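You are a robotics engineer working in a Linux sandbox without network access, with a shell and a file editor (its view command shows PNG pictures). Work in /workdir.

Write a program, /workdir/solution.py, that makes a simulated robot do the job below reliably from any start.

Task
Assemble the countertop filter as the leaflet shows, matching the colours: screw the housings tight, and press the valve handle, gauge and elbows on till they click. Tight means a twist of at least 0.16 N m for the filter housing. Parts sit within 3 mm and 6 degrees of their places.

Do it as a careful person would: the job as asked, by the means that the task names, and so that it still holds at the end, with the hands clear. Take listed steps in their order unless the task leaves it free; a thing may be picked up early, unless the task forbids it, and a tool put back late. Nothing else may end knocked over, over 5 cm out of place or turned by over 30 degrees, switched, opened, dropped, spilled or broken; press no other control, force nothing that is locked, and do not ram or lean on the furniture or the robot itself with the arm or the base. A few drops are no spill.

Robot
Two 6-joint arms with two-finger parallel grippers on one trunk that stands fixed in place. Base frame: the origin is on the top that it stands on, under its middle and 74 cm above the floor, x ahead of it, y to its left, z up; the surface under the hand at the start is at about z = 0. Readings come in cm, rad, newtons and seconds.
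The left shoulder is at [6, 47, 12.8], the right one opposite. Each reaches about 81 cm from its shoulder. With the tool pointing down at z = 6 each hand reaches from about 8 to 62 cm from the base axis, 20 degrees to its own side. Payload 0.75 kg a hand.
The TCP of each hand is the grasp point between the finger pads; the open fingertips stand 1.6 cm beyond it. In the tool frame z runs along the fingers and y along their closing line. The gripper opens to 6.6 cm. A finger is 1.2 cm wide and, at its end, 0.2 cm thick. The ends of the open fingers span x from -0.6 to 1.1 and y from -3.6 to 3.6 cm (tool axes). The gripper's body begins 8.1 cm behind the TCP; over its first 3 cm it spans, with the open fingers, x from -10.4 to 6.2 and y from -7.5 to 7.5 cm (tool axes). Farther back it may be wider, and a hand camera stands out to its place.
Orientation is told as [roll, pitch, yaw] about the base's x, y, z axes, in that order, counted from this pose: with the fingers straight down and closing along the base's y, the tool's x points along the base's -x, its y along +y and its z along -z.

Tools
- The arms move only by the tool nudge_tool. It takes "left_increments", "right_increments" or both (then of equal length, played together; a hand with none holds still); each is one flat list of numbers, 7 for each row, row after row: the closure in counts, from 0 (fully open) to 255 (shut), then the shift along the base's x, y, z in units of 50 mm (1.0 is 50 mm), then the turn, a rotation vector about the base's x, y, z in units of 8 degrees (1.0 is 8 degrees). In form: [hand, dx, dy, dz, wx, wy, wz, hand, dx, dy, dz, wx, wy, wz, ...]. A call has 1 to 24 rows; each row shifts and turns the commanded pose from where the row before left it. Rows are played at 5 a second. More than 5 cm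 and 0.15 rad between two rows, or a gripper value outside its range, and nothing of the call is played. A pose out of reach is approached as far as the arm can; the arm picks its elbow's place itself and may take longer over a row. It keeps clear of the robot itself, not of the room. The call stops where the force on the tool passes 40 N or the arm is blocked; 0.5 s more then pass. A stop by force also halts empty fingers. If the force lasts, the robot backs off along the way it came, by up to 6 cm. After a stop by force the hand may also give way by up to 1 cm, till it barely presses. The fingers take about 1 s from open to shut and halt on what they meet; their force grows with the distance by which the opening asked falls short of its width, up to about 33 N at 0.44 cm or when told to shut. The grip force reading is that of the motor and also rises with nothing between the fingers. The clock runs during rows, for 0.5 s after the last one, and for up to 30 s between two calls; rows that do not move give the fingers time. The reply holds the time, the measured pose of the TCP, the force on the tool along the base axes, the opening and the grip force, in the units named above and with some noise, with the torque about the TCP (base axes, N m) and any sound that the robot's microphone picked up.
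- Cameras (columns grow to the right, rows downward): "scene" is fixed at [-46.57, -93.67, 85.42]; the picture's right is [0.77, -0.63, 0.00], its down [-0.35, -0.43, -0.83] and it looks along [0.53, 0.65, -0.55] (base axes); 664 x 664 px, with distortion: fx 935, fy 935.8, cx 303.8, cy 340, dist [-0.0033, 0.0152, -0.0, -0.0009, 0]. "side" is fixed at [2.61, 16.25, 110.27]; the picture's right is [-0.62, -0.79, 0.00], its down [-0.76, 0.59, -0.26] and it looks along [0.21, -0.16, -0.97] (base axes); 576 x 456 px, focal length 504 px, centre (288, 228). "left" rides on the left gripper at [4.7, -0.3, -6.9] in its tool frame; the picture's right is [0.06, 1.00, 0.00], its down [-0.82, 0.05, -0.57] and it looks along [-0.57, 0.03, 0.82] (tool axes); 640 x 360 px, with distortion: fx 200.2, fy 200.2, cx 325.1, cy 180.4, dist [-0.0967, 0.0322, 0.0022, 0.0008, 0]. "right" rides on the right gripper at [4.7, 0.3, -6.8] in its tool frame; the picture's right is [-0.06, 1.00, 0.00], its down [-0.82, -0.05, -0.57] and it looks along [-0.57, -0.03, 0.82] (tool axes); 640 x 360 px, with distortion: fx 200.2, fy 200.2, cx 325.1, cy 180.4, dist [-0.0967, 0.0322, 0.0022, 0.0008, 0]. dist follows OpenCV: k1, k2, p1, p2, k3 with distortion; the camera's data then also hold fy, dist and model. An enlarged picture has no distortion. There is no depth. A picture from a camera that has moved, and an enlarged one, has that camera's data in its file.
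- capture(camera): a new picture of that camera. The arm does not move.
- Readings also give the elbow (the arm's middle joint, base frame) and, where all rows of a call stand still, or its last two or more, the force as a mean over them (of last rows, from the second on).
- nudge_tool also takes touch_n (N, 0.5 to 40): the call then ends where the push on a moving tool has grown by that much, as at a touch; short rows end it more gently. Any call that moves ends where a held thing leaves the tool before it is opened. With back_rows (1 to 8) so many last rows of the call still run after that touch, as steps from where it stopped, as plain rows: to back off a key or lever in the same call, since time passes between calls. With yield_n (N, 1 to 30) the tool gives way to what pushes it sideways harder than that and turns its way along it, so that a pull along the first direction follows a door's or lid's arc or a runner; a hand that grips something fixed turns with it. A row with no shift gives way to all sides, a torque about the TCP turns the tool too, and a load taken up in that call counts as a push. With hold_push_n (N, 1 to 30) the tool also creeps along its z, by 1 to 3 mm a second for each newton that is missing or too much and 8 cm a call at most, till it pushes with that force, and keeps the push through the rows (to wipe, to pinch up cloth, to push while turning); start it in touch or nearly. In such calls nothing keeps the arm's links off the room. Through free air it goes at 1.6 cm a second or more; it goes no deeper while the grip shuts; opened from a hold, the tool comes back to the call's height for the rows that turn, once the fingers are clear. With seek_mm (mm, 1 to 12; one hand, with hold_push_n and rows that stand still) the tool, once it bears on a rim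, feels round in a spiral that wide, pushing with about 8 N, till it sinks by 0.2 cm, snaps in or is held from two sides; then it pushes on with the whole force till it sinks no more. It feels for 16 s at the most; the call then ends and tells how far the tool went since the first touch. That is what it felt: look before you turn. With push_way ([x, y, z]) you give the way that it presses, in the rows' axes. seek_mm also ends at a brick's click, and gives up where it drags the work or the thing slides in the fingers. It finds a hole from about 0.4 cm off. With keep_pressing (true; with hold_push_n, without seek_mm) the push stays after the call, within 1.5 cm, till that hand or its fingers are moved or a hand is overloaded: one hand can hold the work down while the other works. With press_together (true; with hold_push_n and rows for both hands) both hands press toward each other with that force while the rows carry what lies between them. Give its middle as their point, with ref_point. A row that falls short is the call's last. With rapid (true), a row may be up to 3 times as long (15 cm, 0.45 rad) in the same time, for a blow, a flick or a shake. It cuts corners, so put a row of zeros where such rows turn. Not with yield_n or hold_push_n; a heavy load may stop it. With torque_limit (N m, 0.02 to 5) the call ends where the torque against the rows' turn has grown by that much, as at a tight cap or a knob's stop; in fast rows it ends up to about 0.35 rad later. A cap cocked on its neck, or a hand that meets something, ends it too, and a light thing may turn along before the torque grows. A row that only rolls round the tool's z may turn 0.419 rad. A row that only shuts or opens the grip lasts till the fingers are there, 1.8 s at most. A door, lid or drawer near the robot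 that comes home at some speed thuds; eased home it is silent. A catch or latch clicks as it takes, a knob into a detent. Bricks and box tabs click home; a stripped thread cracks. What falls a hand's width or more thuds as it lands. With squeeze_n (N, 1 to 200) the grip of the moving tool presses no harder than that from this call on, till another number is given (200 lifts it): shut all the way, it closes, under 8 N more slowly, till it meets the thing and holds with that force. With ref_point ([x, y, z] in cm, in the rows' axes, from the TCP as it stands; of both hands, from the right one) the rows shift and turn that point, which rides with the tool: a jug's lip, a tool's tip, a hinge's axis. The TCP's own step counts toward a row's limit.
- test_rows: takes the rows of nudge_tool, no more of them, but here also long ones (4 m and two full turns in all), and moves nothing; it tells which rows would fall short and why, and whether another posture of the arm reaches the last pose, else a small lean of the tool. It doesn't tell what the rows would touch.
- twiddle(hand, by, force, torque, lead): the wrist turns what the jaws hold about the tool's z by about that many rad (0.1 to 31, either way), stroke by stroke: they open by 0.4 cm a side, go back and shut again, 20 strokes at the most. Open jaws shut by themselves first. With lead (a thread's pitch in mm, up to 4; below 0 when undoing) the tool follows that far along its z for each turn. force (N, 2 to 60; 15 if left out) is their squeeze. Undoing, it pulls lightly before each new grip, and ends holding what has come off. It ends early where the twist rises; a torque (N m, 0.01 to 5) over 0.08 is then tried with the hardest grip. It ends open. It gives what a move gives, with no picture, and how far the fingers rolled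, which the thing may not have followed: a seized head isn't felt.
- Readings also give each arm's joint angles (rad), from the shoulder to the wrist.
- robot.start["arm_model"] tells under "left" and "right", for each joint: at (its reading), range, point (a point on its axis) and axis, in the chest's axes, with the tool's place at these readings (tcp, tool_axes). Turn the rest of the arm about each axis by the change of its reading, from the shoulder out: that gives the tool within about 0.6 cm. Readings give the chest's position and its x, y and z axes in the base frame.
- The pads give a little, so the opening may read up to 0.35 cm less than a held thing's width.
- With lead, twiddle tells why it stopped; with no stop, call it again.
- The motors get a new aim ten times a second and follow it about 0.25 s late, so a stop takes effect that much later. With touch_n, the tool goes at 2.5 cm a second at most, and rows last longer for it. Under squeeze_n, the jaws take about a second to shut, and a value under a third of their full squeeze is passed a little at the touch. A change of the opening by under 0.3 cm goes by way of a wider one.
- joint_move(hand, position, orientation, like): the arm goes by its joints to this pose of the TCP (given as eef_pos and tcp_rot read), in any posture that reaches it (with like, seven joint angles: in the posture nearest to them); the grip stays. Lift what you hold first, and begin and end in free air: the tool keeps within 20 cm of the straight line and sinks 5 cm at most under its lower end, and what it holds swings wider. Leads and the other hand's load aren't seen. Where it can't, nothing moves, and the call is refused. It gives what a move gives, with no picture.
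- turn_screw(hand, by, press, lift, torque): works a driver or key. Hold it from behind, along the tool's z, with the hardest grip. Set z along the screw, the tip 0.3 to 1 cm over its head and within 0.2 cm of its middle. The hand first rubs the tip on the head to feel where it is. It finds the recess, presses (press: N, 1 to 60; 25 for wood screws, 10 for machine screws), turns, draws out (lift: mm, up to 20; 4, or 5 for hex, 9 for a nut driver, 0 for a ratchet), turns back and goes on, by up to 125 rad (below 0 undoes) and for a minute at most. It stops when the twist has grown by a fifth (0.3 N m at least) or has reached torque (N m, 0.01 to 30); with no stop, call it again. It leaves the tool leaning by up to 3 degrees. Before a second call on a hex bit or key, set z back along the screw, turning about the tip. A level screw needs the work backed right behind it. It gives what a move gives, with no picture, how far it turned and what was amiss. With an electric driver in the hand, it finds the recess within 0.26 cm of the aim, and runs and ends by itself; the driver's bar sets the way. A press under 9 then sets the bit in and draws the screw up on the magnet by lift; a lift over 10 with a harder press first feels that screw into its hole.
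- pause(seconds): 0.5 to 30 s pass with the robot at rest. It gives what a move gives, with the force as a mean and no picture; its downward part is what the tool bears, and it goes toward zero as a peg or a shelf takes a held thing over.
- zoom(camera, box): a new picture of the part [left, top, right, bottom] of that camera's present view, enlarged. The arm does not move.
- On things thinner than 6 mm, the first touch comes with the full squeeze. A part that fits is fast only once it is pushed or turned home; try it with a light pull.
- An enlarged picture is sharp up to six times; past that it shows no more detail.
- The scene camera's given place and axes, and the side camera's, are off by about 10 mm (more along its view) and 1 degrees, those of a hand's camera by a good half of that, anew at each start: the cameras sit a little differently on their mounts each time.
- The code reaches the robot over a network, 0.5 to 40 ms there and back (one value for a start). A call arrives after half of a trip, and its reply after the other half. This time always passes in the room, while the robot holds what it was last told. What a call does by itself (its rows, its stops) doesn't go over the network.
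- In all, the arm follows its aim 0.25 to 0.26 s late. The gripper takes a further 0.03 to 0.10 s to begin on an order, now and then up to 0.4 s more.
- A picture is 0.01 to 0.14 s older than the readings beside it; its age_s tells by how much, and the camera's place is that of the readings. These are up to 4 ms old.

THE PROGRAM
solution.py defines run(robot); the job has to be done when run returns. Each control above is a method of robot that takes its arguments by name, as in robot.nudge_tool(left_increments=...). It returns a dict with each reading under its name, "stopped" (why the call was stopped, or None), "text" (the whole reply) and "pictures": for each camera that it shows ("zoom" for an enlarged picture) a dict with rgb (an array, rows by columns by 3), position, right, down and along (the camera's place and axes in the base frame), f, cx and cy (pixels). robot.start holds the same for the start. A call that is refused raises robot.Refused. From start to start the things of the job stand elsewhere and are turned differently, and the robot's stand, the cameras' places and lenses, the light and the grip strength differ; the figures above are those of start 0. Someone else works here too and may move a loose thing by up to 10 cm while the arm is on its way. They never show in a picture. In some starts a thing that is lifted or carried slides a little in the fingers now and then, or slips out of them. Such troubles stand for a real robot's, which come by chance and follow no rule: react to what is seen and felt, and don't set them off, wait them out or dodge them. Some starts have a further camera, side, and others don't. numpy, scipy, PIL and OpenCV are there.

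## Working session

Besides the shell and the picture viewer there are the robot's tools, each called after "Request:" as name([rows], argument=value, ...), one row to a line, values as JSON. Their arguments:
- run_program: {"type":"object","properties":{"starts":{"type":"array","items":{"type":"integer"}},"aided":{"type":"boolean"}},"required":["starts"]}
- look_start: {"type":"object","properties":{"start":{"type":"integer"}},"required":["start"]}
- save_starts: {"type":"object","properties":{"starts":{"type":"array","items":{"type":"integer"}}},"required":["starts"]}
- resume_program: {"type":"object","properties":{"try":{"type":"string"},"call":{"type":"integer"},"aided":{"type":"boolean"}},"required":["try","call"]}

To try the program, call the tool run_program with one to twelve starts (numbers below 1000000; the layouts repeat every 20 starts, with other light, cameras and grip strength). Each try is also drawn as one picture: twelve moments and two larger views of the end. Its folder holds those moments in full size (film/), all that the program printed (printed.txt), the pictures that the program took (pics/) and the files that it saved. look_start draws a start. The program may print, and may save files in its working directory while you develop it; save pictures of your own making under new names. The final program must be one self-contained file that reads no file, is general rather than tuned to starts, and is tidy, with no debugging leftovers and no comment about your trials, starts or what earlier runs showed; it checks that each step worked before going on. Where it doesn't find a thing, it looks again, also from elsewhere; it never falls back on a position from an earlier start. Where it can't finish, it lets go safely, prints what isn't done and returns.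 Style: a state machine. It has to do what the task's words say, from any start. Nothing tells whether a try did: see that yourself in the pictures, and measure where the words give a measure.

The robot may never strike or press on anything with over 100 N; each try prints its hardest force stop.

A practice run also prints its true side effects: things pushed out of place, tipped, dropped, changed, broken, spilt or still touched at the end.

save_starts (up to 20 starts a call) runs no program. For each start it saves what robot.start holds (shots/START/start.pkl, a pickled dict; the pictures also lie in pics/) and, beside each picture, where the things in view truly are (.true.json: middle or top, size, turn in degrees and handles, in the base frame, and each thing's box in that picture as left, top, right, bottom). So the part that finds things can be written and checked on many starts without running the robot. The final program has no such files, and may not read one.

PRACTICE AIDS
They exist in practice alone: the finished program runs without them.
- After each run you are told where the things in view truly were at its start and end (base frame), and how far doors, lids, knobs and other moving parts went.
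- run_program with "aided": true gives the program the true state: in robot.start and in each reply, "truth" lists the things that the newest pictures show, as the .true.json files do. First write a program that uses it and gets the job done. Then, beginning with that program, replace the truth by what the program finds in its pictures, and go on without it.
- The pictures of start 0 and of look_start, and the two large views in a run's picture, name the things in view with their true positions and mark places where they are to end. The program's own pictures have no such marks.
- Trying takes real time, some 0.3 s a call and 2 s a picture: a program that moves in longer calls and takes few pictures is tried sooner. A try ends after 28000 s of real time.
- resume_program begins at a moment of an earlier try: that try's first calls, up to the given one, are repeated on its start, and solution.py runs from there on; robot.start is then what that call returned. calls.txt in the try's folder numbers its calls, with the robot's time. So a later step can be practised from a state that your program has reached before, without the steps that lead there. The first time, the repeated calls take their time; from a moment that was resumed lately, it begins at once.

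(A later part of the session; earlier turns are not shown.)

```bash
cd /workdir; cat src/30_* src/40_* src/50_*
```

```text
# ---------------------------------------------------------------------------
# Vision: shapes are fitted to the borders of their paint
# ---------------------------------------------------------------------------

class Picture:
    def __init__(self, data):
        self.rgb = cv2.GaussianBlur(np.float32(data["rgb"]), (0, 0), 0.7)
        self.logs = np.log(self.rgb + 8)
        self.size = np.array(self.rgb.shape[1::-1])
        self.focal = np.array([data["f"], data.get("fy", data["f"])])
        self.centre = np.array([data["cx"], data["cy"]])
        self.distortion = np.array(data.get("dist", np.zeros(5)), float)
        self.pose = shift(data["position"])
        self.pose[:3, :3] = Rotation.from_matrix(np.array([data["right"], data["down"], data["along"]]).T).as_matrix()

    def remove_cast(self, cast):
        self.logs -= np.float32(cast)
        self.rgb = np.exp(self.logs) - 8

    def project(self, points):
        """Pixels of points in the camera's frame."""
        x, y = np.moveaxis(np.clip(points[..., :2] / np.maximum(points[..., 2:], 0.1), -4, 4), -1, 0)
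        k1, k2, p1, p2, k3 = self.distortion
        r = x * x + y * y
        gain = 1 + r * (k1 + r * (k2 + r * k3))
        return self.centre + self.focal * np.stack([x * gain + 2 * p1 * x * y + p2 * (r + 2 * x * x),
                                                    y * gain + 2 * p2 * x * y + p1 * (r + 2 * y * y)], -1)

    def rays(self, pixels):
        """Lines of sight in the camera's frame."""
        flat = (np.reshape(pixels, (-1, 1, 2)) - self.centre) / self.focal
        flat = cv2.undistortPointsIter(flat, np.eye(3), self.distortion, None, None, (cv2.TERM_CRITERIA_COUNT, 30, 0))
        return np.c_[flat[:, 0], np.ones(len(flat))]

    def shows(self, pixels, margin=3):
        return ((pixels > margin) & (pixels < self.size - 1 - margin)).all(-1)

    def values(self, image, points):
        """What an image of this picture's size holds where points of the camera's frame show."""
        columns, rows = np.clip(np.rint(self.project(points)), 0, self.size - 1).astype(int).T
        return image[rows, columns]

    def find_border(self, pixels, normals, paint, reach):
        """How far out along each normal the paint ends, and where such an end was found."""
        offsets = np.arange(-np.ceil(reach) - 3, np.ceil(reach) + 3.1, 0.5)
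        where = np.float32(pixels[:, None] + offsets[:, None] * normals[:, None])
        colours = np.maximum(cv2.remap(self.rgb, where, None, cv2.INTER_CUBIC, borderMode=cv2.BORDER_REPLICATE), 0)
        logs = np.log(colours + 8)
        slope = norm(colours[:, 5:-3] - colours[:, 3:-5])
        before, here, after = slope[:, :-2], slope[:, 1:-1], slope[:, 2:]
        inside, outside, offsets = logs[:, :-10], logs[:, 10:], offsets[5:-5]
        contrast = paint.contrast(inside, outside)
        steep = 5 * here > norm(colours[:, :-10] - colours[:, 10:])
        valid = (here >= before) & (here > after) & steep & (contrast > 1) & paint.covers(inside)
        merit = np.where(valid, np.sqrt(np.clip(contrast, 0, 4) * here) * np.exp(-(offsets / reach) ** 2), 0)
        best = np.arange(len(pixels)), merit.argmax(1)
        bend = np.minimum(before[best] - 2 * here[best] + after[best], -1e-6)
        return offsets[best[1]] + np.clip(0.25 * (before[best] - after[best]) / bend, -0.5, 0.5), valid[best]


def border_samples(picture, shape, pose, blockers):
    """For each border: points of it that show, with their pixels and outward normals."""
    bodies = [*((solid, pose) for solid in shape.solids if solid.paint is not GLASS), *blockers]
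    middles = np.reshape([apply(place, solid.middle) for solid, place in bodies], (-1, 3))
    grazing = np.square(middles).sum(1) - np.square([solid.radius for solid, _ in bodies])
    for border in shape.borders:
        starts, ends = border.outline(pose)
        if not len(starts):
            continue
        lengths = norm(unit(apply(pose, ends)) - unit(apply(pose, starts))) * picture.focal[0] + 1e-9
        total = np.r_[0, np.cumsum(lengths)]
        along = np.arange(0, total[-1], np.clip(total[-1] / 150, 1.5, 6))
        piece = np.searchsorted(total, along, "right") - 1
        directions = (ends - starts)[piece]
        points = starts[piece] + directions * ((along - total[piece]) / lengths[piece])[:, None]
        seen = apply(pose, points)
        keep = np.flatnonzero(picture.shows(picture.project(seen)) & (seen[:, 2] > 1))
        for solid, place in itertools.compress(bodies, (np.square(unit(seen[keep]) @ middles.T) > grazing).any(0)):
            alike = solid.paint is not None and solid.paint.bounds is border.paint.bounds
            if solid is not border or place is not pose:
                keep = keep[~solid.hides(place, seen[keep], 0.03 * alike if place is pose else 0.08, 9.0 if alike else 0.995)]
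        if len(keep):
            pixels = picture.project(seen[keep])
            tangents = unit(picture.project(apply(pose, points[keep] + 1e-3 * unit(directions[keep]))) - pixels)
            yield border, points[keep], pixels, np.c_[-tangents[:, 1], tangents[:, 0]]


@dataclass
class Fit:
    """A pose, with the amount of border that should show at it and the amount that does."""
    pose: np.ndarray
    shown: float = 0.0
    expected: float = 0.0
    covariance: np.ndarray = field(default_factory=lambda: np.eye(6))

    @property
    def share(self):
        return self.shown / (self.expected + 4)

    @property
    def merit(self):
        return self.shown - 0.45 * self.expected


def best_of(fits):
    return max(fits, key=lambda fit: fit.merit + 20 * fit.share, default=Fit(np.eye(4)))


def sweep(picture, shape, pose, offsets, gap, blockers=()):
    """Find the best shift of a pose, comparing colours `gap` to either side of the borders."""
    shown, expected = np.zeros(len(offsets)), 0.0
    for border, points, _, normals in border_samples(picture, shape, pose, blockers):
        stride = 1 + len(points) // 50
        seen, normals = apply(pose, points[::stride]), normals[::stride]
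        pixels = picture.project(np.float32(seen + offsets[:, None]))
        normals = normals * np.maximum(1.5, gap * picture.focal[0] / seen[:, 2:])
        inside, outside = (cv2.remap(picture.logs, np.float32(pixels + way * normals), None, cv2.INTER_LINEAR) for way in (-1, 1))
        evidence = np.clip(border.paint.contrast(inside, outside) / 2, 0, 1) * border.paint.covers(inside)
        shown += border.weight * stride * (evidence * picture.shows(pixels + normals, 0)).sum(1)
        expected += border.weight * stride * len(seen)
    return Fit(shift(offsets[shown.argmax()]) @ pose, shown.max(), expected)


def match_borders(picture, shape, pose, blockers, reach):
    """For each border point that is found: the point, the plane of sight through it, its weight and its spread."""
    found, expected = [np.empty((0, 8))], 0.0
    for border, points, pixels, normals in border_samples(picture, shape, pose, blockers):
        scale = picture.focal[0] / np.median(apply(pose, points)[:, 2])
        span = np.clip(reach * scale, max(2, 0.05 * scale), 60)
        offsets, valid = picture.find_border(pixels, normals, border.paint, span)
        expected += border.weight * len(points)
        if valid.any():
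            pixels, normals = (pixels + offsets[:, None] * normals)[valid], normals[valid]
            rays = picture.rays(pixels)
            planes = np.cross(rays, picture.rays(pixels + np.c_[normals[:, 1], -normals[:, 0]]))
            planes /= (planes * picture.rays(pixels + normals)).sum(1)[:, None]
            found.append(np.c_[points[valid], planes, np.tile([border.weight, span / 3], (len(rays), 1))])
    return np.vstack(found), expected


def fit_shape(picture, shape, guess, prior, blockers=(), reach=0.5, slack=(0.1, 0.1, 0.1, 2, 2, 2)):
    """Refine a shape's pose in the camera's frame.

    `reach` is how far off the guess may look, `slack` how far the pose may turn about and
    shift along the shape's own axes from `prior`.
    """
    pose, stiffness = guess, 1 / np.square(slack)
    for narrowing in (1, 0.7, 0.45, 0.25, 0.12, 0, 0):
        found, expected = match_borders(picture, shape, pose, blockers, narrowing * reach)
        if len(found) < 10:
            return Fit(guess, 0.0, expected)
        points, planes, trust, spread = found[:, :3], found[:, 3:6], found[:, 6], found[:, 7]
        for _ in range(4):
            seen = apply(pose, points)
            errors = (planes * seen).sum(1) / seen[:, 2]
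            rates = planes @ pose[:3, :3] / seen[:, 2:]
            rates = np.c_[np.cross(points, rates), rates]
            weights = trust / (1 + (errors / spread) ** 2) ** 2 / (2 * spread) ** 2
            drift = inverse(prior) @ pose
            covariance = np.linalg.inv(rates.T @ (rates * weights[:, None]) + np.diag(stiffness))
            step = -covariance @ (rates.T @ (weights * errors) + stiffness * np.r_[rotation_vector(drift), drift[:3, 3]])
            pose = pose @ shift(step[3:]) @ turn(step[:3])
    return Fit(pose, trust[abs(errors) < 1.8 * spread].sum(), expected, covariance)

# ---------------------------------------------------------------------------
# Kinematics
# ---------------------------------------------------------------------------

POINT_DOWN = turn(Y * np.pi)
FLANGE = turn(Y * np.pi / 2)
MOVING_JOINTS = [0, 1, 3, 4, 5, 6]


class Linkage:
    """Waist, shoulder, elbow and a wrist whose three axes meet; the left arm mirrors the right."""

    def __init__(self, model, chest):
        points, at = np.array(model["point"]), model["at"]
        side = model["axis"][0][2]
        self.signs = np.array([side, 1, 1, side, 1, side])
        self.limits = np.array(model["range"])[MOVING_JOINTS]
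        self.shoulder = points[1] + chest
        self.upper, self.fore, self.tool = norm(np.diff([points[1], points[3], points[5], model["tcp"]], axis=0))
        upper, heading = points[3] - points[1], side * at[0]
        self.crook = np.arctan2(upper[0] * np.cos(heading) + upper[1] * np.sin(heading), upper[2]) - at[1]

    def elbow(self, joints):
        """The forearm's pose, with x toward the wrist."""
        return (upright(self.shoulder, joints[0]) @ turn(Y * (joints[1] + self.crook)) @ shift(Z * self.upper)
                @ turn(Y * (joints[2] - self.crook - np.pi / 2)))

    def pose(self, joints):
        wrist = turn(X * joints[3]) @ turn(Y * joints[4]) @ turn(X * joints[5])
        return self.elbow(joints) @ shift(X * self.fore) @ wrist @ shift(X * self.tool) @ FLANGE

    def levers(self, joints):
        """How far out the wrist is from the shoulder and from the elbow, in arm segments."""
        fore = np.sin(joints[1] + joints[2])
        return np.array([0, np.sin(joints[1] + self.crook) + fore, fore, 0, 0, 0])

    def stretch(self, pose):
        """How much farther the wrist could go from the shoulder."""
        return self.upper + self.fore - norm(apply(pose, -Z * self.tool) - self.shoulder)

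    def joints(self, pose):
        wrist = apply(pose, -Z * self.tool) - self.shoulder
        span = min(norm(wrist), self.upper + self.fore - 1e-6)
        waist = np.arctan2(wrist[1], wrist[0])
        bend = np.arccos((span ** 2 - self.upper ** 2 - self.fore ** 2) / (2 * self.upper * self.fore))
        lean = np.arctan2(norm(wrist[:2]), wrist[2]) - np.arctan2(self.fore * np.sin(bend), self.upper + self.fore * np.cos(bend))
        rest = inverse(turn(Z * waist) @ turn(Y * (lean + bend - np.pi / 2))) @ pose @ inverse(FLANGE)
        return np.array([waist, lean - self.crook, bend + self.crook, np.arctan2(rest[1, 0], -rest[2, 0]),
                         np.arccos(np.clip(rest[0, 0], -1, 1)), np.arctan2(rest[0, 1], rest[0, 2])])


# ---------------------------------------------------------------------------
# One arm with its gripper and camera
# ---------------------------------------------------------------------------

FULL_WIDTH = 6.6
PAD = np.array([0.15, 0, 1.3])
JOINT_SPRINGS = np.array([43, 200, 190, 50, 37, 15])
JOINT_FRICTION = np.array([6, 1, 1, 2.5, 1.5, 6]) / 1000
JOINT_MARGINS = np.array([0.2, 0.03, 0.035, 0.6, 0.04, 0.13])
ERROR_SPREAD = np.r_[[0.03] * 6, 0.01, 0.01, [0.008] * 3, [0.12] * 3]
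ROOM_FRONT, ROOM_LEFT = 66.0, 61.0


class Setback(Exception):
    """A step didn't work."""


class Blocked(Setback):
    """There is no clear way to a pose, and nothing has moved."""


def tool_pose(pad, yaw, lean=0.0):
    """The pose with the pads at a point; a lean above zero swings the fingers away from the camera's side."""
    return upright(pad, yaw) @ turn(-Y * lean) @ POINT_DOWN @ shift(-PAD)


class Arm:
    """Poses are true ones: `errors` holds the joints' offsets, their sag and the tool's offset from the readings."""

    def __init__(self, robot, side):
        self.robot, self.side = robot, side
        self.linkage = Linkage(robot.start["arm_model"][side], np.array(robot.start["chest position"]))
        self.errors, self.cast = np.zeros(len(ERROR_SPREAD)), np.zeros(3)
        self.closure, self.sounds = 0.0, []
        self.take_readings(robot.start)
        self.aim, self.trim, self.adrift = self.joints, np.zeros(6), True
        self.lens = Picture(robot.start["pictures"][side])
        self.mount = self.given_mount = inverse(self.lens.pose) @ self.linkage.pose(self.joints)

    def take_readings(self, reply):
        self.width = float(reply[f"{self.side}_width"])
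        self.force, self.torque = np.array(reply[f"{self.side}_ft_force"]), np.array(reply[f"{self.side}_wrist_torque"])
        attitude = turn(Rotation.from_euler("xyz", reply[f"{self.side}_tcp_rot"]).as_rotvec())
        self.joints = self.linkage.joints(shift(reply[f"{self.side}_eef_pos"]) @ attitude @ POINT_DOWN)
        self.take_sounds(reply)

    def take_sounds(self, reply):
        if reply.get("heard"):
            self.sounds.append((str(reply["heard"]), self.pose[:3, 3]))

    def drift(self, joints, errors):
        return errors[:6] + self.linkage.levers(joints) * [0, *errors[6:8], 0, 0, 0]

    def pose_at(self, joints, errors=None):
        errors = self.errors if errors is None else errors
        return self.linkage.pose(joints + self.drift(joints, errors)) @ shift(errors[11:]) @ turn(errors[8:11])

    def joints_for(self, pose):
        joints = self.linkage.joints(pose @ turn(-self.errors[8:11]) @ shift(-self.errors[11:]))
        return joints - self.drift(joints - self.drift(joints, self.errors), self.errors)

    @property
    def pose(self):
        return self.pose_at(self.joints)

    @property
    def camera(self):
        return self.pose @ inverse(self.mount)

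    @property
    def twist(self):
        return abs(self.torque @ self.pose[:3, 2])

    def sag(self, joints):
        return 0.012 * self.linkage.levers(joints)

    def reaches(self, pose, spare, margins=JOINT_MARGINS):
        """Whether the joints have room to spare at a pose, with the upper arm off the wall and the forearm off the trunk."""
        linkage = self.linkage
        if linkage.stretch(pose) < spare:
            return False
        joints = self.joints_for(pose)
        if (joints < linkage.limits[:, 0] + margins).any() or (joints > linkage.limits[:, 1] - margins).any() or joints[4] < 0.3:
            return False
        back = linkage.shoulder[1] + linkage.upper * np.sin(joints[1]) * np.sin(joints[0])
        forearm = apply(linkage.elbow(joints), np.linspace(0, linkage.fore * X, 8))
        return back < ROOM_LEFT - 2.5 and TRUNK[1].gap(forearm).min() > 4 + 2 * spare

    def eased(self, pose, pivot=PAD, spare=0.5):
        """The pose, leant about a point of the tool as little as brings it within reach, or None."""
        across = unit(np.cross(Z, pose[:3, 3] - self.linkage.shoulder))
        for lean in sorted(np.arange(-30, 31) * 1.5 * DEG, key=abs):
            leant = turn_about(apply(pose, pivot), across * lean) @ pose
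            if self.reaches(leant, spare):
                return leant
        return None

    def station(self, radius, heading, height, lean=0.0):
        """A pose that faces away from the shoulder; the heading counts toward the other arm."""
        heading *= -np.sign(self.linkage.shoulder[1])
        place = self.linkage.shoulder[:2] + radius * np.array([np.cos(heading), np.sin(heading)])
        return tool_pose([*place, height], heading, lean)

    def reset(self, pose):
        """Go to a pose by the joints, after which the aim is known exactly."""
        aim = self.joints_for(pose)
        aim -= self.sag(aim)
        pose, like = self.linkage.pose(aim), np.insert(aim * self.linkage.signs, 2, 0)
        angles = Rotation.from_matrix((pose @ inverse(POINT_DOWN))[:3, :3]).as_euler("xyz")
        self.take_readings(self.robot.joint_move(hand=self.side, position=pose[:3, 3].tolist(),
                                                 orientation=angles.tolist(), like=like.tolist()))
        self.aim, self.adrift = aim, False

    def play(self, aims, **options):
        """Send aims as rows. The robot rounds each shift to 0.01 cm, so the places are rounded first."""
        for first in range(0, len(aims), 24):
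            batch, rows = aims[first:first + 24], []
            for before, after in itertools.pairwise(map(self.linkage.pose, [self.aim, *batch])):
                rows += [self.closure, *(after.round(2) - before.round(2))[:3, 3] / 5,
                         *rotation_vector(after @ inverse(before)) / (8 * DEG)]
            reply = self.robot.nudge_tool(**{f"{self.side}_increments": [float(value) for value in rows]}, **options)
            self.take_readings(reply)
            self.aim = batch[-1]
            if reply["stopped"] or "out of reach" in reply["text"]:
                self.aim, self.adrift = self.joints - self.sag(self.joints), True
                raise Setback(reply["stopped"] or "a pose was out of reach")

    def follow(self, way, step, push=0.0, **options):
        """Pass through closely spaced joint angles, by `step` cm a row at most, and slowly near both ends.

        The aims run ahead of the joints by as much as weight and friction hold them back, and by a push downward.
        """
        aims, drag = [self.aim], np.zeros(6)
        for before, joints in itertools.pairwise([self.joints, *way]):
            drag, sag = np.clip(drag + (joints - before) / 0.002, -1, 1), self.sag(joints)
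            aims.append(joints - sag + drag * (JOINT_FRICTION + 0.55 * abs(sag)) + self.trim + self.yielding(joints, push))
        pairs = list(itertools.pairwise(map(self.linkage.pose, aims)))
        lengths = np.array([norm((after - before)[:3, 3]) for before, after in pairs])
        angles = np.array([norm(rotation_vector(after @ inverse(before))) for before, after in pairs])
        covered = np.cumsum(lengths) - lengths / 2
        steps = np.minimum(step, 0.7 + 0.5 * np.minimum(covered, lengths.sum() - covered))
        rows = np.r_[0, np.cumsum(np.maximum(lengths / steps, angles / 0.13) + 1e-6)]
        times = np.linspace(0, rows[-1], int(np.ceil(rows[-1])) + 1)[1:]
        self.play([*np.array([np.interp(times, rows, values) for values in np.transpose(aims)]).T, aims[-1]], **options)

    def move(self, goal, push=0.0, **options):
        """Move straight to a pose, and learn from how far the joints that moved end from it."""
        start, before = self.pose, self.joints
        way = [self.joints_for(blend(start, goal, share)) for share in np.linspace(0, 1, 13)[1:]]
        self.follow(way, 0.6, push, **options)
        if not push:
            self.trim = np.clip(self.trim + 0.5 * (way[-1] - self.joints) * (abs(way[-1] - before) > 0.003), -0.008, 0.008)

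    def steer(self, goal, point, push=0.0):
        """Move toward a pose so that a point of the tool gets where the pose has it.

        Small sideways errors are left to the wrist, whose joints stick the least.
        """
        pose, target = self.pose, apply(goal, point)
        twist = rotation_vector(goal @ inverse(pose))
        if norm((target - apply(pose, point))[:2]) < 0.4 and norm(twist[:2]) < 1.5 * DEG:
            pose = turn_about(apply(pose, point), Z * twist[2]) @ pose
            wrist, here = apply(pose, -Z * self.linkage.tool), apply(pose, point)
            goal = turn_about(wrist, np.cross(Z, target - here) / (here - wrist)[2]) @ pose
            goal = shift(target - apply(goal, point)) @ goal
        self.move(goal, push)

    def yielding(self, joints, force):
        """How far the joints give way under a push of the tool straight down."""
        if not force:
            return 0.0
        heights = [apply(self.linkage.pose(joints + change), PAD)[2] for change in 1e-4 * np.eye(7, 6)]
        return -force * (np.array(heights[:6]) - heights[6]) / 1e-2 / JOINT_SPRINGS

    def set_opening(self, width):
        """The opening that the next move brings about."""
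        self.closure = np.clip(255 * (1 - width / FULL_WIDTH), 0, 255)

    def grip(self, width):
        self.set_opening(width)
        self.play([self.aim] * 3)

    def look(self, points=None):
        """A view from the hand's camera: all of it, or an enlargement of some points in the room."""
        if points is None:
            reply = self.robot.capture(camera=self.side)
        else:
            pixels, size = self.lens.project(apply(inverse(self.camera), points)), self.lens.size
            half = size * np.clip(((np.ptp(pixels, axis=0) + 24) / size).max(), 1 / 6, 0.9) / 2
            middle = np.clip((pixels.min(0) + pixels.max(0)) / 2, half, size - half)
            reply = self.robot.zoom(camera=self.side, box=[int(value) for value in (*(middle - half), *(middle + half))])
        self.take_sounds(reply)
        picture = Picture(reply["pictures"][self.side if points is None else "zoom"])
        picture.remove_cast(self.cast)
        self.joints = self.linkage.joints(picture.pose @ self.given_mount)
        return View(self, picture, self.joints, round(self.width, 1))


@dataclass(eq=False)
class View:
    """A picture with the arm's state. Its methods take and give poses in the room."""
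    arm: Arm
    picture: Picture
    joints: np.ndarray
    width: float

    @property
    def camera(self):
        return self.arm.pose_at(self.joints) @ inverse(self.arm.mount)

    def blockers(self, things):
        to_camera = inverse(self.camera)
        return ([(solid, self.arm.mount) for solid in finger_shape(self.width).solids]
                + [(solid, to_camera @ pose) for solid, pose in things])

    def fit(self, shape, guess, things=(), prior=None, **options):
        camera = self.camera
        prior = inverse(camera) @ (guess if prior is None else prior)
        fit = fit_shape(self.picture, shape, inverse(camera) @ guess, prior, self.blockers(things), **options)
        return replace(fit, pose=camera @ fit.pose)

    def sweep(self, shape, pose, offsets, gap, things=()):
        camera = self.camera
        fit = sweep(self.picture, shape, inverse(camera) @ pose, offsets @ camera[:3, :3], gap, self.blockers(things))
        return replace(fit, pose=camera @ fit.pose)

    def values(self, image, points):
        return self.picture.values(image, apply(inverse(self.camera), points))

    def shows(self, points, things=()):
        """Which of the points are in plain view."""
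        seen = apply(inverse(self.camera), points)
        plain = self.picture.shows(self.picture.project(seen)) & (seen[:, 2] > 3)
        lines = unit(seen)
        for solid, place in self.blockers(things):
            middle = apply(place, solid.middle)
            near = plain & (np.square(lines @ middle) > middle @ middle - solid.radius ** 2)
            plain[near] = ~solid.hides(place, seen[near], 0.1)
        return plain

    def weigh(self, kind, fit, things):
        """A part's fit, marked down where the inside of its outline doesn't show its paints."""
        solids, shares = kind.shape.solids, [1.0]
        for bounds, paint in {solid.paint.bounds: solid.paint for solid in solids}.items():
            points = apply(fit.pose, np.vstack([solid.core for solid in solids if solid.paint.bounds is bounds]))
            others = [(solid, fit.pose) for solid in solids if solid.paint.bounds is not bounds]
            points = points[self.shows(points, [*things, *others])]
            if len(points) > 12:
                shares.append(paint.covers(self.values(self.picture.logs, points), 0.05).mean())
        return replace(fit, shown=fit.shown * np.interp(min(shares), (0.15, 0.6), (0.2, 1)))

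    def overlooks(self, points):
        """Whether the camera looks down on points steeply enough."""
        camera = self.camera[:3, 3]
        return norm(points[..., :2] - camera[:2]) < 1.1 * camera[2] + 4
```

```bash
cd /workdir; cat src/60_* src/70_*
```

```text
# ---------------------------------------------------------------------------
# What stands where, and ways through it
# ---------------------------------------------------------------------------

TRUNK = [Solid(lathe([(5.3, 0), (5.3, 6), (3.5, 12)], count=17)),
         Solid(np.vstack([circle(3.5, 8, count=13), circle(3.5, 70, (-14, 0), count=13)]))]
ARM_BASE = [Solid(lathe([(10, 0), (10, 13), (7, 17)], count=17)), Solid(lathe([(11.5, 0), (11.5, 1.5)], count=17))]
HAND = Solid(hand_points(FULL_WIDTH))
LEAFLET_BODY = Solid(LEAFLET.points, WHITE)


class Room:
    def __init__(self, arms, jobs):
        self.arms, self.jobs = arms, jobs
        self.parts = [Part(job.kind) for job in jobs]
        self.foot = self.leaflet = None
        self.spots = []

    def put_foot(self, pose):
        self.foot = upright([*pose[:2, 3], PLATE_TOP], yaw_of(pose))

    def listen(self, arm):
        """Keep track of the catches: the one nearest to the hand snaps as it takes, and pops as it lets go."""
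        while arm.sounds:
            heard, place = arm.sounds.pop(0)
            jobs = [job for job in self.jobs if job.kind.snaps and ("snap" in heard or "pop" in heard and job.fast)]
            for job in sorted(jobs, key=lambda job: norm(apply(self.foot, [*job.place, 0]) - place))[:1]:
                job.fast = "pop" not in heard

    def reopen_loosened(self):
        """A part whose catch has let go since its step was done counts as a loose part again."""
        for job in self.jobs:
            if job.done and job.kind.snaps and not job.fast:
                job.done = job.seated = False
                self.parts.append(Part(job.kind, self.foot @ job.seat(job.kind.home), lost=False))

    def fixtures(self):
        things = [(solid, np.eye(4)) for solid in TRUNK]
        things += [(solid, shift([*arm.linkage.shoulder[:2], 0])) for arm in self.arms for solid in ARM_BASE]
        return things + ([] if self.leaflet is None else [(LEAFLET_BODY, self.leaflet)])

    def frame(self):
        return [] if self.foot is None else [(solid, self.foot) for solid in (PLATE, *FOOT.solids)]

    def placed(self, without=None):
        """The kinds and poses of the parts that lie about or are on the foot."""
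        return ([(part.kind, part.pose) for part in self.parts if part is not without and not part.lost]
                + [(job.kind, self.foot @ job.seat(job.kind.home)) for job in self.jobs if job.done])

    def screens(self, without=None):
        return self.fixtures() + [(solid, pose) for kind, pose in self.placed(without) for solid in kind.screens]

    def obstacles(self, arm, part=None, at=None):
        """All that an arm's hand must keep off, but for a part and for what bears that part at a pose."""
        things = self.frame() + [(kind.hull, pose) for kind, pose in self.placed(part)]
        on_plate = at is not None and part.kind.bottom(at) > PLATE_TOP - 1
        if on_plate:
            things = [(solid, pose) for solid, pose in things
                      if solid is not PLATE and norm((apply(pose, solid.middle) - at[:3, 3])[:2]) > 1.2]
        things += [(HAND, parking(other)) for other in self.arms if other is not arm]
        return Obstacles(things + self.fixtures(), PLATE_TOP * on_plate)


class Obstacles:
    def __init__(self, things, floor):
        self.things, self.floor = [(solid, inverse(pose)) for solid, pose in things], floor
        corners = [apply(pose, solid.points) for solid, pose in things]
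        self.low, self.high = np.array([points.min(0) for points in corners]), np.array([points.max(0) for points in corners])

    def clearance(self, points, enough=3.0):
        low, high = points.min(0), points.max(0)
        gap = min(enough, ROOM_FRONT - high[0], ROOM_LEFT - high[1])
        for index in np.flatnonzero(((self.low < high + enough) & (self.high > low - enough)).all(1)):
            solid, to_solid = self.things[index]
            gap = min(gap, solid.gap(apply(to_solid, points)).min())
        return gap


def parking(arm):
    return arm.station(30, 5 * DEG, 27)


def lookouts(room, place, variation):
    """Arms and poses from which to look for a thing: close together about a place, and farther apart away from it."""
    options, chosen = [], []
    for arm in room.arms:
        obstacles = room.obstacles(arm)
        for radius, heading in itertools.product(range(18, 52, 3), range(-40, 125, 6)):
            pose = arm.eased(arm.station(radius, (heading + 3 * variation) * DEG, 19 + variation, (radius - 44) * 0.8 * DEG))
            if pose is not None and obstacles.clearance(apply(pose, HAND.points)) > 2.5:
                options.append((norm((apply(pose, Z * 19) - place)[:2]), arm, pose))
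    for distance, arm, pose in sorted(options, key=lambda option: option[0]):
        if all(norm(apply(pose - other, Z * 19)) > min(7 + 0.4 * distance, 20) for _, other in chosen):
            chosen.append((arm, pose))
    return chosen


def ascent(arm, pose, height, pivot):
    """The joints on the way straight up from a pose to a height, leaning where the reach asks for it."""
    rises = np.linspace(0, max(height - pose[2, 3], 0), 12)
    poses = [pose, *(arm.eased(shift(Z * rise) @ pose, pivot, 0.4 + 0.05 * rise) for rise in rises[1:])]
    return None if poses[-1] is None else [arm.joints_for(each) for each in poses if each is not None]


def lift(arm, height):
    way = ascent(arm, arm.pose, height, PAD)
    if way is None:
        raise Setback("the hand can't rise")
    arm.follow(way, 2.0)
    if arm.adrift:
        arm.reset(arm.pose_at(way[-1]))


def travel(arm, goal, obstacles, load=None, lowest=4.0):
    """Go up, across and down to a pose. `load` holds the points of a held part, in the tool's frame."""
    points = hand_points(FULL_WIDTH) if load is None else np.vstack([hand_points(round(arm.width, 1)), load])
    pivot = PAD if load is None else load[apply(goal, load)[:, 2].argmin()]
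    hang = max(pose[2, 3] - apply(pose, points)[:, 2].min() for pose in (arm.pose, goal))
    best_gap, best = -np.inf, None
    for height in np.arange(lowest + hang, 38, 2.5):
        up, down = ascent(arm, arm.pose, height, pivot), ascent(arm, goal, height, pivot)
        if up is None or down is None:
            continue
        across = np.linspace(up[-1], down[-1], 8 + int(30 * abs(up[-1] - down[-1]).max()))
        swept = [apply(arm.pose_at(joints), points) for joints in across]
        gap = min(min(obstacles.clearance(each), each[:, 2].min() - lowest + 3) for each in swept)
        if gap > best_gap + 0.1:
            best_gap, best = gap, np.array([*up, *across, *down[::-1]])
        if gap > 2.2:
            break
    if best_gap < 0.3:
        raise Blocked("there is no clear way")
    arm.trim = np.zeros(6)
    arm.follow(best, 3.5)


# ---------------------------------------------------------------------------
# Finding things
# ---------------------------------------------------------------------------

TABLE_X, TABLE_Y = (0, 66), (-64, 60)
UPRIGHT = np.zeros(3)


def grid(reach, step, heights=(0,)):
    steps = np.arange(-reach, reach + 1e-6, step)
    return box(steps, steps, heights)


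def table_points(step):
    return np.stack(np.meshgrid(np.arange(*TABLE_X, step), np.arange(*TABLE_Y, step), [0.0], indexing="ij"), -1).reshape(-1, 3)


def resting_places(room):
    """Closely spaced points of the table, of the foot's plate and of the tops of the housings on it."""
    places = table_points(0.3) + Z * 0.2
    places[PLATE.gap(apply(inverse(room.foot), places + Z)) < 0, 2] = PLATE_TOP
    for kind, pose in room.placed():
        if kind is HOUSING and stands(pose):
            places[norm((places - pose[:3, 3])[:, :2]) < 2.7, 2] = kind.top(pose)
    return places


def find_mount(arm, views):
    """How the camera sits on the hand, from the fingertips in its pictures."""
    shape, fits = finger_shape(views[0].width), []
    for view in views:
        guess = sweep(view.picture, shape, arm.given_mount, grid(1.8, 0.2, np.arange(-2.4, 2.5, 0.3)), 0.12).pose
        fits.append(fit_shape(view.picture, shape, guess, guess, reach=0.3, slack=(0.008, 0.008, 0.008, 1, 1, 1)))
    fits = [fit for fit in fits if fit.share > 0.6]
    if not fits:
        raise Setback(f"the {arm.side} camera doesn't show its fingers")
    return min(fits, key=lambda fit: sum(norm((fit.pose - other.pose)[:3, 3]) for other in fits)).pose


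def blobs(view, paint, height):
    """Where the patches of a paint lie, if they are at a given height."""
    _, _, stats, middles = cv2.connectedComponentsWithStats(np.uint8(paint.covers(view.picture.logs, 0)))
    largest = [index for index in 1 + np.argsort(-stats[1:, cv2.CC_STAT_AREA])[:12] if stats[index, cv2.CC_STAT_AREA] > 12]
    if not largest:
        return []
    camera = view.camera
    rays = view.picture.rays(middles[largest]) @ camera[:3, :3].T
    return [camera[:3, 3] + ray * (height - camera[2, 3]) / ray[2] for ray in rays if ray[2] < -0.3]


def find_foot(views, last, things):
    """Try where it was last seen, and each pair of coloured patches that are as far apart as two of its marks."""
    marks = {RED: STUBS["red"], BLUE: STUBS["blue"], YELLOW: STUBS["valve"], ORANGE: SOCKETS["ceramic"]}
    fits = [track_foot(view, last, things) for view in views if last is not None]
    for view in views:
        found, rough = {paint: blobs(view, paint, PLATE_TOP + 0.4) for paint in marks}, []
        for one, other in itertools.combinations(marks, 2):
            span = complex(*marks[other]) - complex(*marks[one])
            for here, there in itertools.product(found[one], found[other]):
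                ratio = complex(*(there - here)[:2]) / span
                if abs(abs(ratio) - 1) < 0.12:
                    middle = np.r_[np.add(marks[one], marks[other]) / 2, 0.4]
                    guess = upright((here + there) / 2, np.angle(ratio)) @ shift(-middle)
                    rough.append(view.sweep(FOOT, guess, grid(0.4, 0.4), 0.4))
        if rough:
            fits.append(view.fit(FOOT, best_of(rough).pose, reach=1.0))
    fit = best_of(fits)
    if fit.share < 0.4 or fit.shown < 100:
        raise Setback("the foot doesn't show")
    return fit.pose


def track_foot(view, guess, things=(), slack=(0.1, 0.1, 0.1, 2, 2, 2)):
    """Fit the foot to a view, from a guess that may be a few cm off."""
    fits = [view.fit(FOOT, guess, things, slack=slack)]
    if fits[0].share < 0.7:
        rough = best_of(view.sweep(FOOT, guess @ turn(Z * yaw * DEG), grid(3.6, 0.3), 0.3, things) for yaw in (0, -4, 4))
        for start in (guess, rough.pose):
            fits.append(view.fit(FOOT, view.fit(FOOT, start, things, reach=1.4, slack=slack).pose, things, start, slack=slack))
    return best_of(fits)


def learn_errors(arms, sightings):
    """Set the arms' errors so that all their sightings of the foot agree on one level pose, and return that."""
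    floor = np.diag(np.square([0.003] * 3 + [0.08] * 3))
    notes = [(view, inverse(view.arm.pose_at(view.joints)) @ fit.pose, np.linalg.inv(np.linalg.cholesky(fit.covariance + floor)))
             for view, fit in sightings]

    def unpack(values):
        return upright([*values[:2], PLATE_TOP], values[2]), dict(zip(arms, values[3:].reshape(len(arms), -1)))

    def misfits(values):
        foot, errors = unpack(values)
        gaps = [inverse(view.arm.pose_at(view.joints, errors[view.arm]) @ seen) @ foot for view, seen, _ in notes]
        return np.concatenate([weights @ np.r_[rotation_vector(gap), gap[:3, 3]] for gap, (_, _, weights) in zip(gaps, notes)]
                              + [each / ERROR_SPREAD for each in errors.values()])

    guess = best_of(fit for _, fit in sightings).pose
    start = np.concatenate([guess[:2, 3], [yaw_of(guess)], *(arm.errors for arm in arms)])
    foot, errors = unpack(least_squares(misfits, start, loss="soft_l1", f_scale=2, x_scale="jac", max_nfev=40).x)
    for arm in arms:
        arm.errors = errors[arm]
    return foot


def find_cast(sightings):
    """How the colour of the foot's plate differs in some views from the one that the paints are meant for."""
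    spots, logs = box(np.arange(-14, 15), (-6, -2.6, -1, 6.3), [0]), []
    for view, fit in sightings:
        points = apply(fit.pose, spots)
        logs += list(view.values(view.picture.logs, points[view.shows(points)]))
    return np.median([each - each[1] for each in logs], 0) - [0.02, 0, -0.07]


def find_leaflet(views):
    middle = np.array([52.0, -8.0, 0.0])
    rough = best_of(view.sweep(LEAFLET, upright(middle + place, yaw * DEG), grid(5, 0.7), 0.6)
                    for view in views for place in box((-4, 4), (-9, 0, 9), [0]) for yaw in (-4, 0, 4))
    fit = best_of(view.fit(LEAFLET, rough.pose, reach=1.5, slack=(0.005, 0.005, 0.1, 2, 2, 0.2)) for view in views)
    if fit.share < 0.3:
        raise Setback("the leaflet doesn't show")
    return fit.pose


def attitudes(kind, step, tumble=UPRIGHT):
    """The turns about the vertical of a part that stands, or has tumbled."""
    full = 2 * np.pi if norm(tumble) % np.pi else kind.period or step
    return [turn(Z * yaw) @ turn(tumble) for yaw in np.arange(0, full - 1e-6, step)]


def resting_slack(pose, shifts):
    """The slack of a resting part: it turns freely about the vertical, and tips but little."""
    vertical = abs(pose[2, :3]) > 0.7
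    return np.r_[np.where(vertical, 0.3, 0.03 if stands(pose) else 0.006), np.where(vertical, 0.35, shifts)]


def distinct(kind, fits, count, apart=0.8):
    """The best fits that don't overlap."""
    chosen = []
    while fits and len(chosen) < count:
        chosen.append(best_of(fits))
        taken = apply(chosen[-1].pose, kind.hull.middle)
        fits = [fit for fit in fits
                if fit is not chosen[-1] and norm(apply(fit.pose, kind.hull.middle) - taken) >= apart * kind.hull.radius]
    return chosen


def propose(view, kind, tumbles, places, things):
    """Poses at which a view may show a part that rests on one of some closely spaced places."""
    places, rough = places[view.overlooks(places)], []
    masks = {paint: cv2.dilate(np.uint8(paint.covers(view.picture.logs, 0)), np.ones((3, 3))) > 0 for paint in kind.marks}
    for tumble in tumbles:
        step = 15 if kind.hull.radius > 4 else 60 if kind.sketch and not norm(tumble) % np.pi else 30
        for rest in map(kind.resting, attitudes(kind, step * DEG, tumble)):
            shown = np.zeros(len(places), bool)
            for paint, mark in list(kind.marks.items())[:1 if stands(rest) else None]:
                points = places + apply(rest, mark)
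                painted = view.values(masks[paint], points)
                shown[painted] |= view.shows(points[painted], things)
            marked = places[shown]
            tiles = (marked // 10) @ [100, 1, 10000]
            for tile in np.unique(tiles):
                middle = marked[tiles == tile].mean(0)
                rough.append(view.sweep(kind.from_afar(rest), shift(middle) @ rest, marked[tiles == tile] - middle, 0.2, things))
    return [fit if stands(fit.pose) else view.weigh(kind, fit, things) for fit in rough if fit.share > 0.25]


def pooled(pose, fits):
    """One verdict on a pose from its fits in several views; a view in which it may be hidden counts less."""
    weights = [0.1 + fit.share for fit in fits]
    return Fit(pose, np.dot(weights, [fit.shown for fit in fits]), np.dot(weights, [fit.expected for fit in fits]))


def find_parts(views, kind, tumbles, places, things, count):
    """Where the views show parts of a kind, the surest first."""
    for solid, pose in things:
        places = places[solid.gap(apply(inverse(pose), places + Z)) > 0.5]
    rough, fine = [], []
    for proposal in (fit.pose for view in views for fit in distinct(kind, propose(view, kind, tumbles, places, things), 4, 0.4)):
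        rough.append(pooled(proposal, [view.sweep(kind.from_afar(proposal), proposal, grid(0.4, 0.2), 0.2, things)
                                       for view in views if view.overlooks(proposal[:3, 3])]))
    for proposal in (fit.pose for fit in distinct(kind, rough, count + 2, 0.4)):
        shape, near = kind.from_afar(proposal), [view for view in views if view.overlooks(proposal[:3, 3])]
        pose = best_of(view.fit(shape, proposal, things, reach=0.4, slack=resting_slack(proposal, 0.6)) for view in near).pose
        fine.append(pooled(pose, [view.fit(shape, pose, things, reach=0.3, slack=[0.02] * 3 + [0.25] * 3) for view in near]))
    return distinct(kind, fine, count)


def refit(view, kind, guess, things, slack):
    """Fit a part close by. While its borders don't show clearly, try again from guesses scattered about the best."""
    shape, random = kind.close_by(guess), np.random.default_rng(0)
    best = view.fit(shape, guess, things, reach=0.25, slack=slack)
    if shape is GAUGE.shape:
        rolled = best_of(view.sweep(shape, best.pose @ spin, grid(0, 1), 0.12, things) for spin in attitudes(kind, 15 * DEG))
        rolled = view.fit(shape, rolled.pose, things, reach=0.25, slack=[0.006, 0.006, 0.1, 0.1, 0.1, 0.1])
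        if rolled.share > best.share + 0.08:
            best, guess = rolled, rolled.pose
    for _ in range(12):
        if best.share > kind.clear_share:
            break
        change = turn_about(kind.pinches[0].point, random.normal(0, 0.04, 3)) @ shift(random.normal(0, 0.25, 3))
        best = best_of([best, view.fit(shape, best.pose @ change, things, guess, reach=0.35, slack=slack)])
    return best


def fit_propped(view, kind, fit, things):
    """Improve on a fit by letting the part lie higher, and tilted, as it does on an edge."""
    shape, random = kind.close_by(fit.pose), np.random.default_rng(0)
    slack = [0.2, 0.2, 0.2 if kind.period and shape is kind.shape else 0.01, 1.5, 1.5, 1.5]
    for _ in range(20):
        middle = apply(fit.pose, kind.hull.middle)
        guess = turn_about(middle, random.normal(0, 0.2, 3)) @ fit.pose
        guess = shift(unit(view.camera[:3, 3] - middle) * (max(-kind.bottom(guess), 0) + random.uniform(-0.5, 1))) @ guess
        trial = view.weigh(kind, view.fit(shape, guess, things, reach=0.16 * kind.hull.radius, slack=slack), things)
        if kind.bottom(trial.pose) > -0.6 and stands(trial.pose) == stands(fit.pose):
            fit = best_of([fit, trial])
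        if fit.share > kind.clear_share + 0.1:
            break
    return fit


def locate(view, kind, guess, things, reach, turned=False):
    """Fit a resting part that is within `reach` of a guess, and maybe turned any way."""
    propped = kind.is_propped(guess)
    guess, half = (level(guess), turned * kind.period / 2) if stands(guess) and not propped else (guess, 0)
    rough = [view.sweep(kind.close_by(guess), guess @ turn(Z * yaw), grid(reach, 0.15, (-0.5, 0, 0.5)), 0.12, things)
             for yaw in np.arange(-half, half + 1e-6, 15 * DEG)]
    rough = sorted(rough, key=lambda fit: -fit.merit)[:3]
    slack = np.maximum(resting_slack(guess, 2.0), np.multiply([0.04, 0.04, 0, 0.6, 0.6, 0.6], propped))
    return best_of(refit(view, kind, fit.pose, things, slack) for fit in rough)


def track_held(view, kind, guess, things):
    """Fit a held part. It counts as having slid or swung between the pads only where that fits plainly better."""
    slack, tool = [0.05] * 3 + [0.3] * 3, view.arm.pose_at(view.joints)
    still, fit = view.fit(kind.shape, guess, things, reach=0, slack=[1e-4] * 6), refit(view, kind, guess, things, slack)
    if fit.share < still.share + 0.06:
        fit = still
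    if fit.share > 0.7 * kind.clear_share:
        return fit
    slides = grid(1.8, 0.15) @ tool[:3, [0, 2, 1]].T
    rough = best_of(view.sweep(kind.shape, turn_about(apply(tool, PAD), tool[:3, 1] * angle * DEG) @ guess, slides, 0.12, things)
                    for angle in range(-48, 49, 6))
    moved = refit(view, kind, rough.pose, things, slack)
    return moved if moved.share > kind.clear_share else fit


def identify(arm, kind, guess, things):
    """Take a close look at a place where a part may rest in any way. A part that is partly hidden counts less."""
    middle = apply(guess, kind.hull.middle)
    view = arm.look(middle + box(*[(-kind.hull.radius - 1, kind.hull.radius + 1)] * 2, (-2, 2)))
    places, fits = grid(2.1, 0.3) + [*middle[:2], kind.bottom(guess)], []
    for tumble in (UPRIGHT, *kind.tumbles):
        rough = [view.weigh(kind, view.fit(kind.from_afar(fit.pose), fit.pose, things, slack=resting_slack(fit.pose, 0.6)), things)
                 for fit in distinct(kind, propose(view, kind, [tumble], places, things), 4, 0)]
        fits += [view.weigh(kind, refit(view, kind, fit.pose, things, resting_slack(fit.pose, 1.0)), things)
                 for fit in distinct(kind, rough, 2, 0) if fit.share > 0.2]
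    fit = best_of(fits)
    if 0.25 < fit.share < kind.clear_share:
        propped = best_of(fit_propped(view, kind, each, things) for each in distinct(kind, fits, 2, 0))
        fit = propped if propped.share > max(fit.share + 0.1, 0.9 * kind.clear_share) else fit
    return replace(fit, shown=fit.shown * min(view.shows(apply(fit.pose, kind.shape.points), things).mean() / 0.85, 1))


def spot_part(arm, kind, places, things):
    """Look about for a part, and closely at the likeliest places."""
    view, best = arm.look(), Fit(np.eye(4))
    rough = [fit for tumbles in ([UPRIGHT], kind.tumbles) for fit in find_parts([view], kind, tumbles, places, things, 2)]
    for fit in distinct(kind, [view.weigh(kind, fit, things) for fit in rough], 3, 0.9):
        if fit.share > 0.25 and best.share < kind.clear_share:
            best = best_of([best, identify(arm, kind, fit.pose, things)])
    return best if best.shown > 40 else Fit(best.pose)


def find_spots(views, things):
    """Places on the table about which the views show no edge, nor the teal tray with its pegs."""
    def near(flags):
        disc = cv2.getStructuringElement(cv2.MORPH_ELLIPSE, (17, 17))
        return cv2.filter2D(np.float32(flags).reshape(rows, -1), -1, disc).ravel()

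    points = table_points(0.4)
    rows, votes = len(np.unique(points[:, 0])), np.zeros(len(points))
    for view in views:
        edges = norm(cv2.morphologyEx(view.picture.logs, cv2.MORPH_GRADIENT, np.ones((3, 3)))) > 0.25
        edges |= TEAL.covers(view.picture.logs, 0)
        plain = view.overlooks(points)
        plain[plain] = view.shows(points[plain], things)
        votes += (near(~plain) < 0.5) * np.where(near(view.values(edges, points)) < 2.5, 1, -1.5)
    return points[(votes > 0) & (np.rint(points / 0.4) % 5 == 0).all(1)]
```

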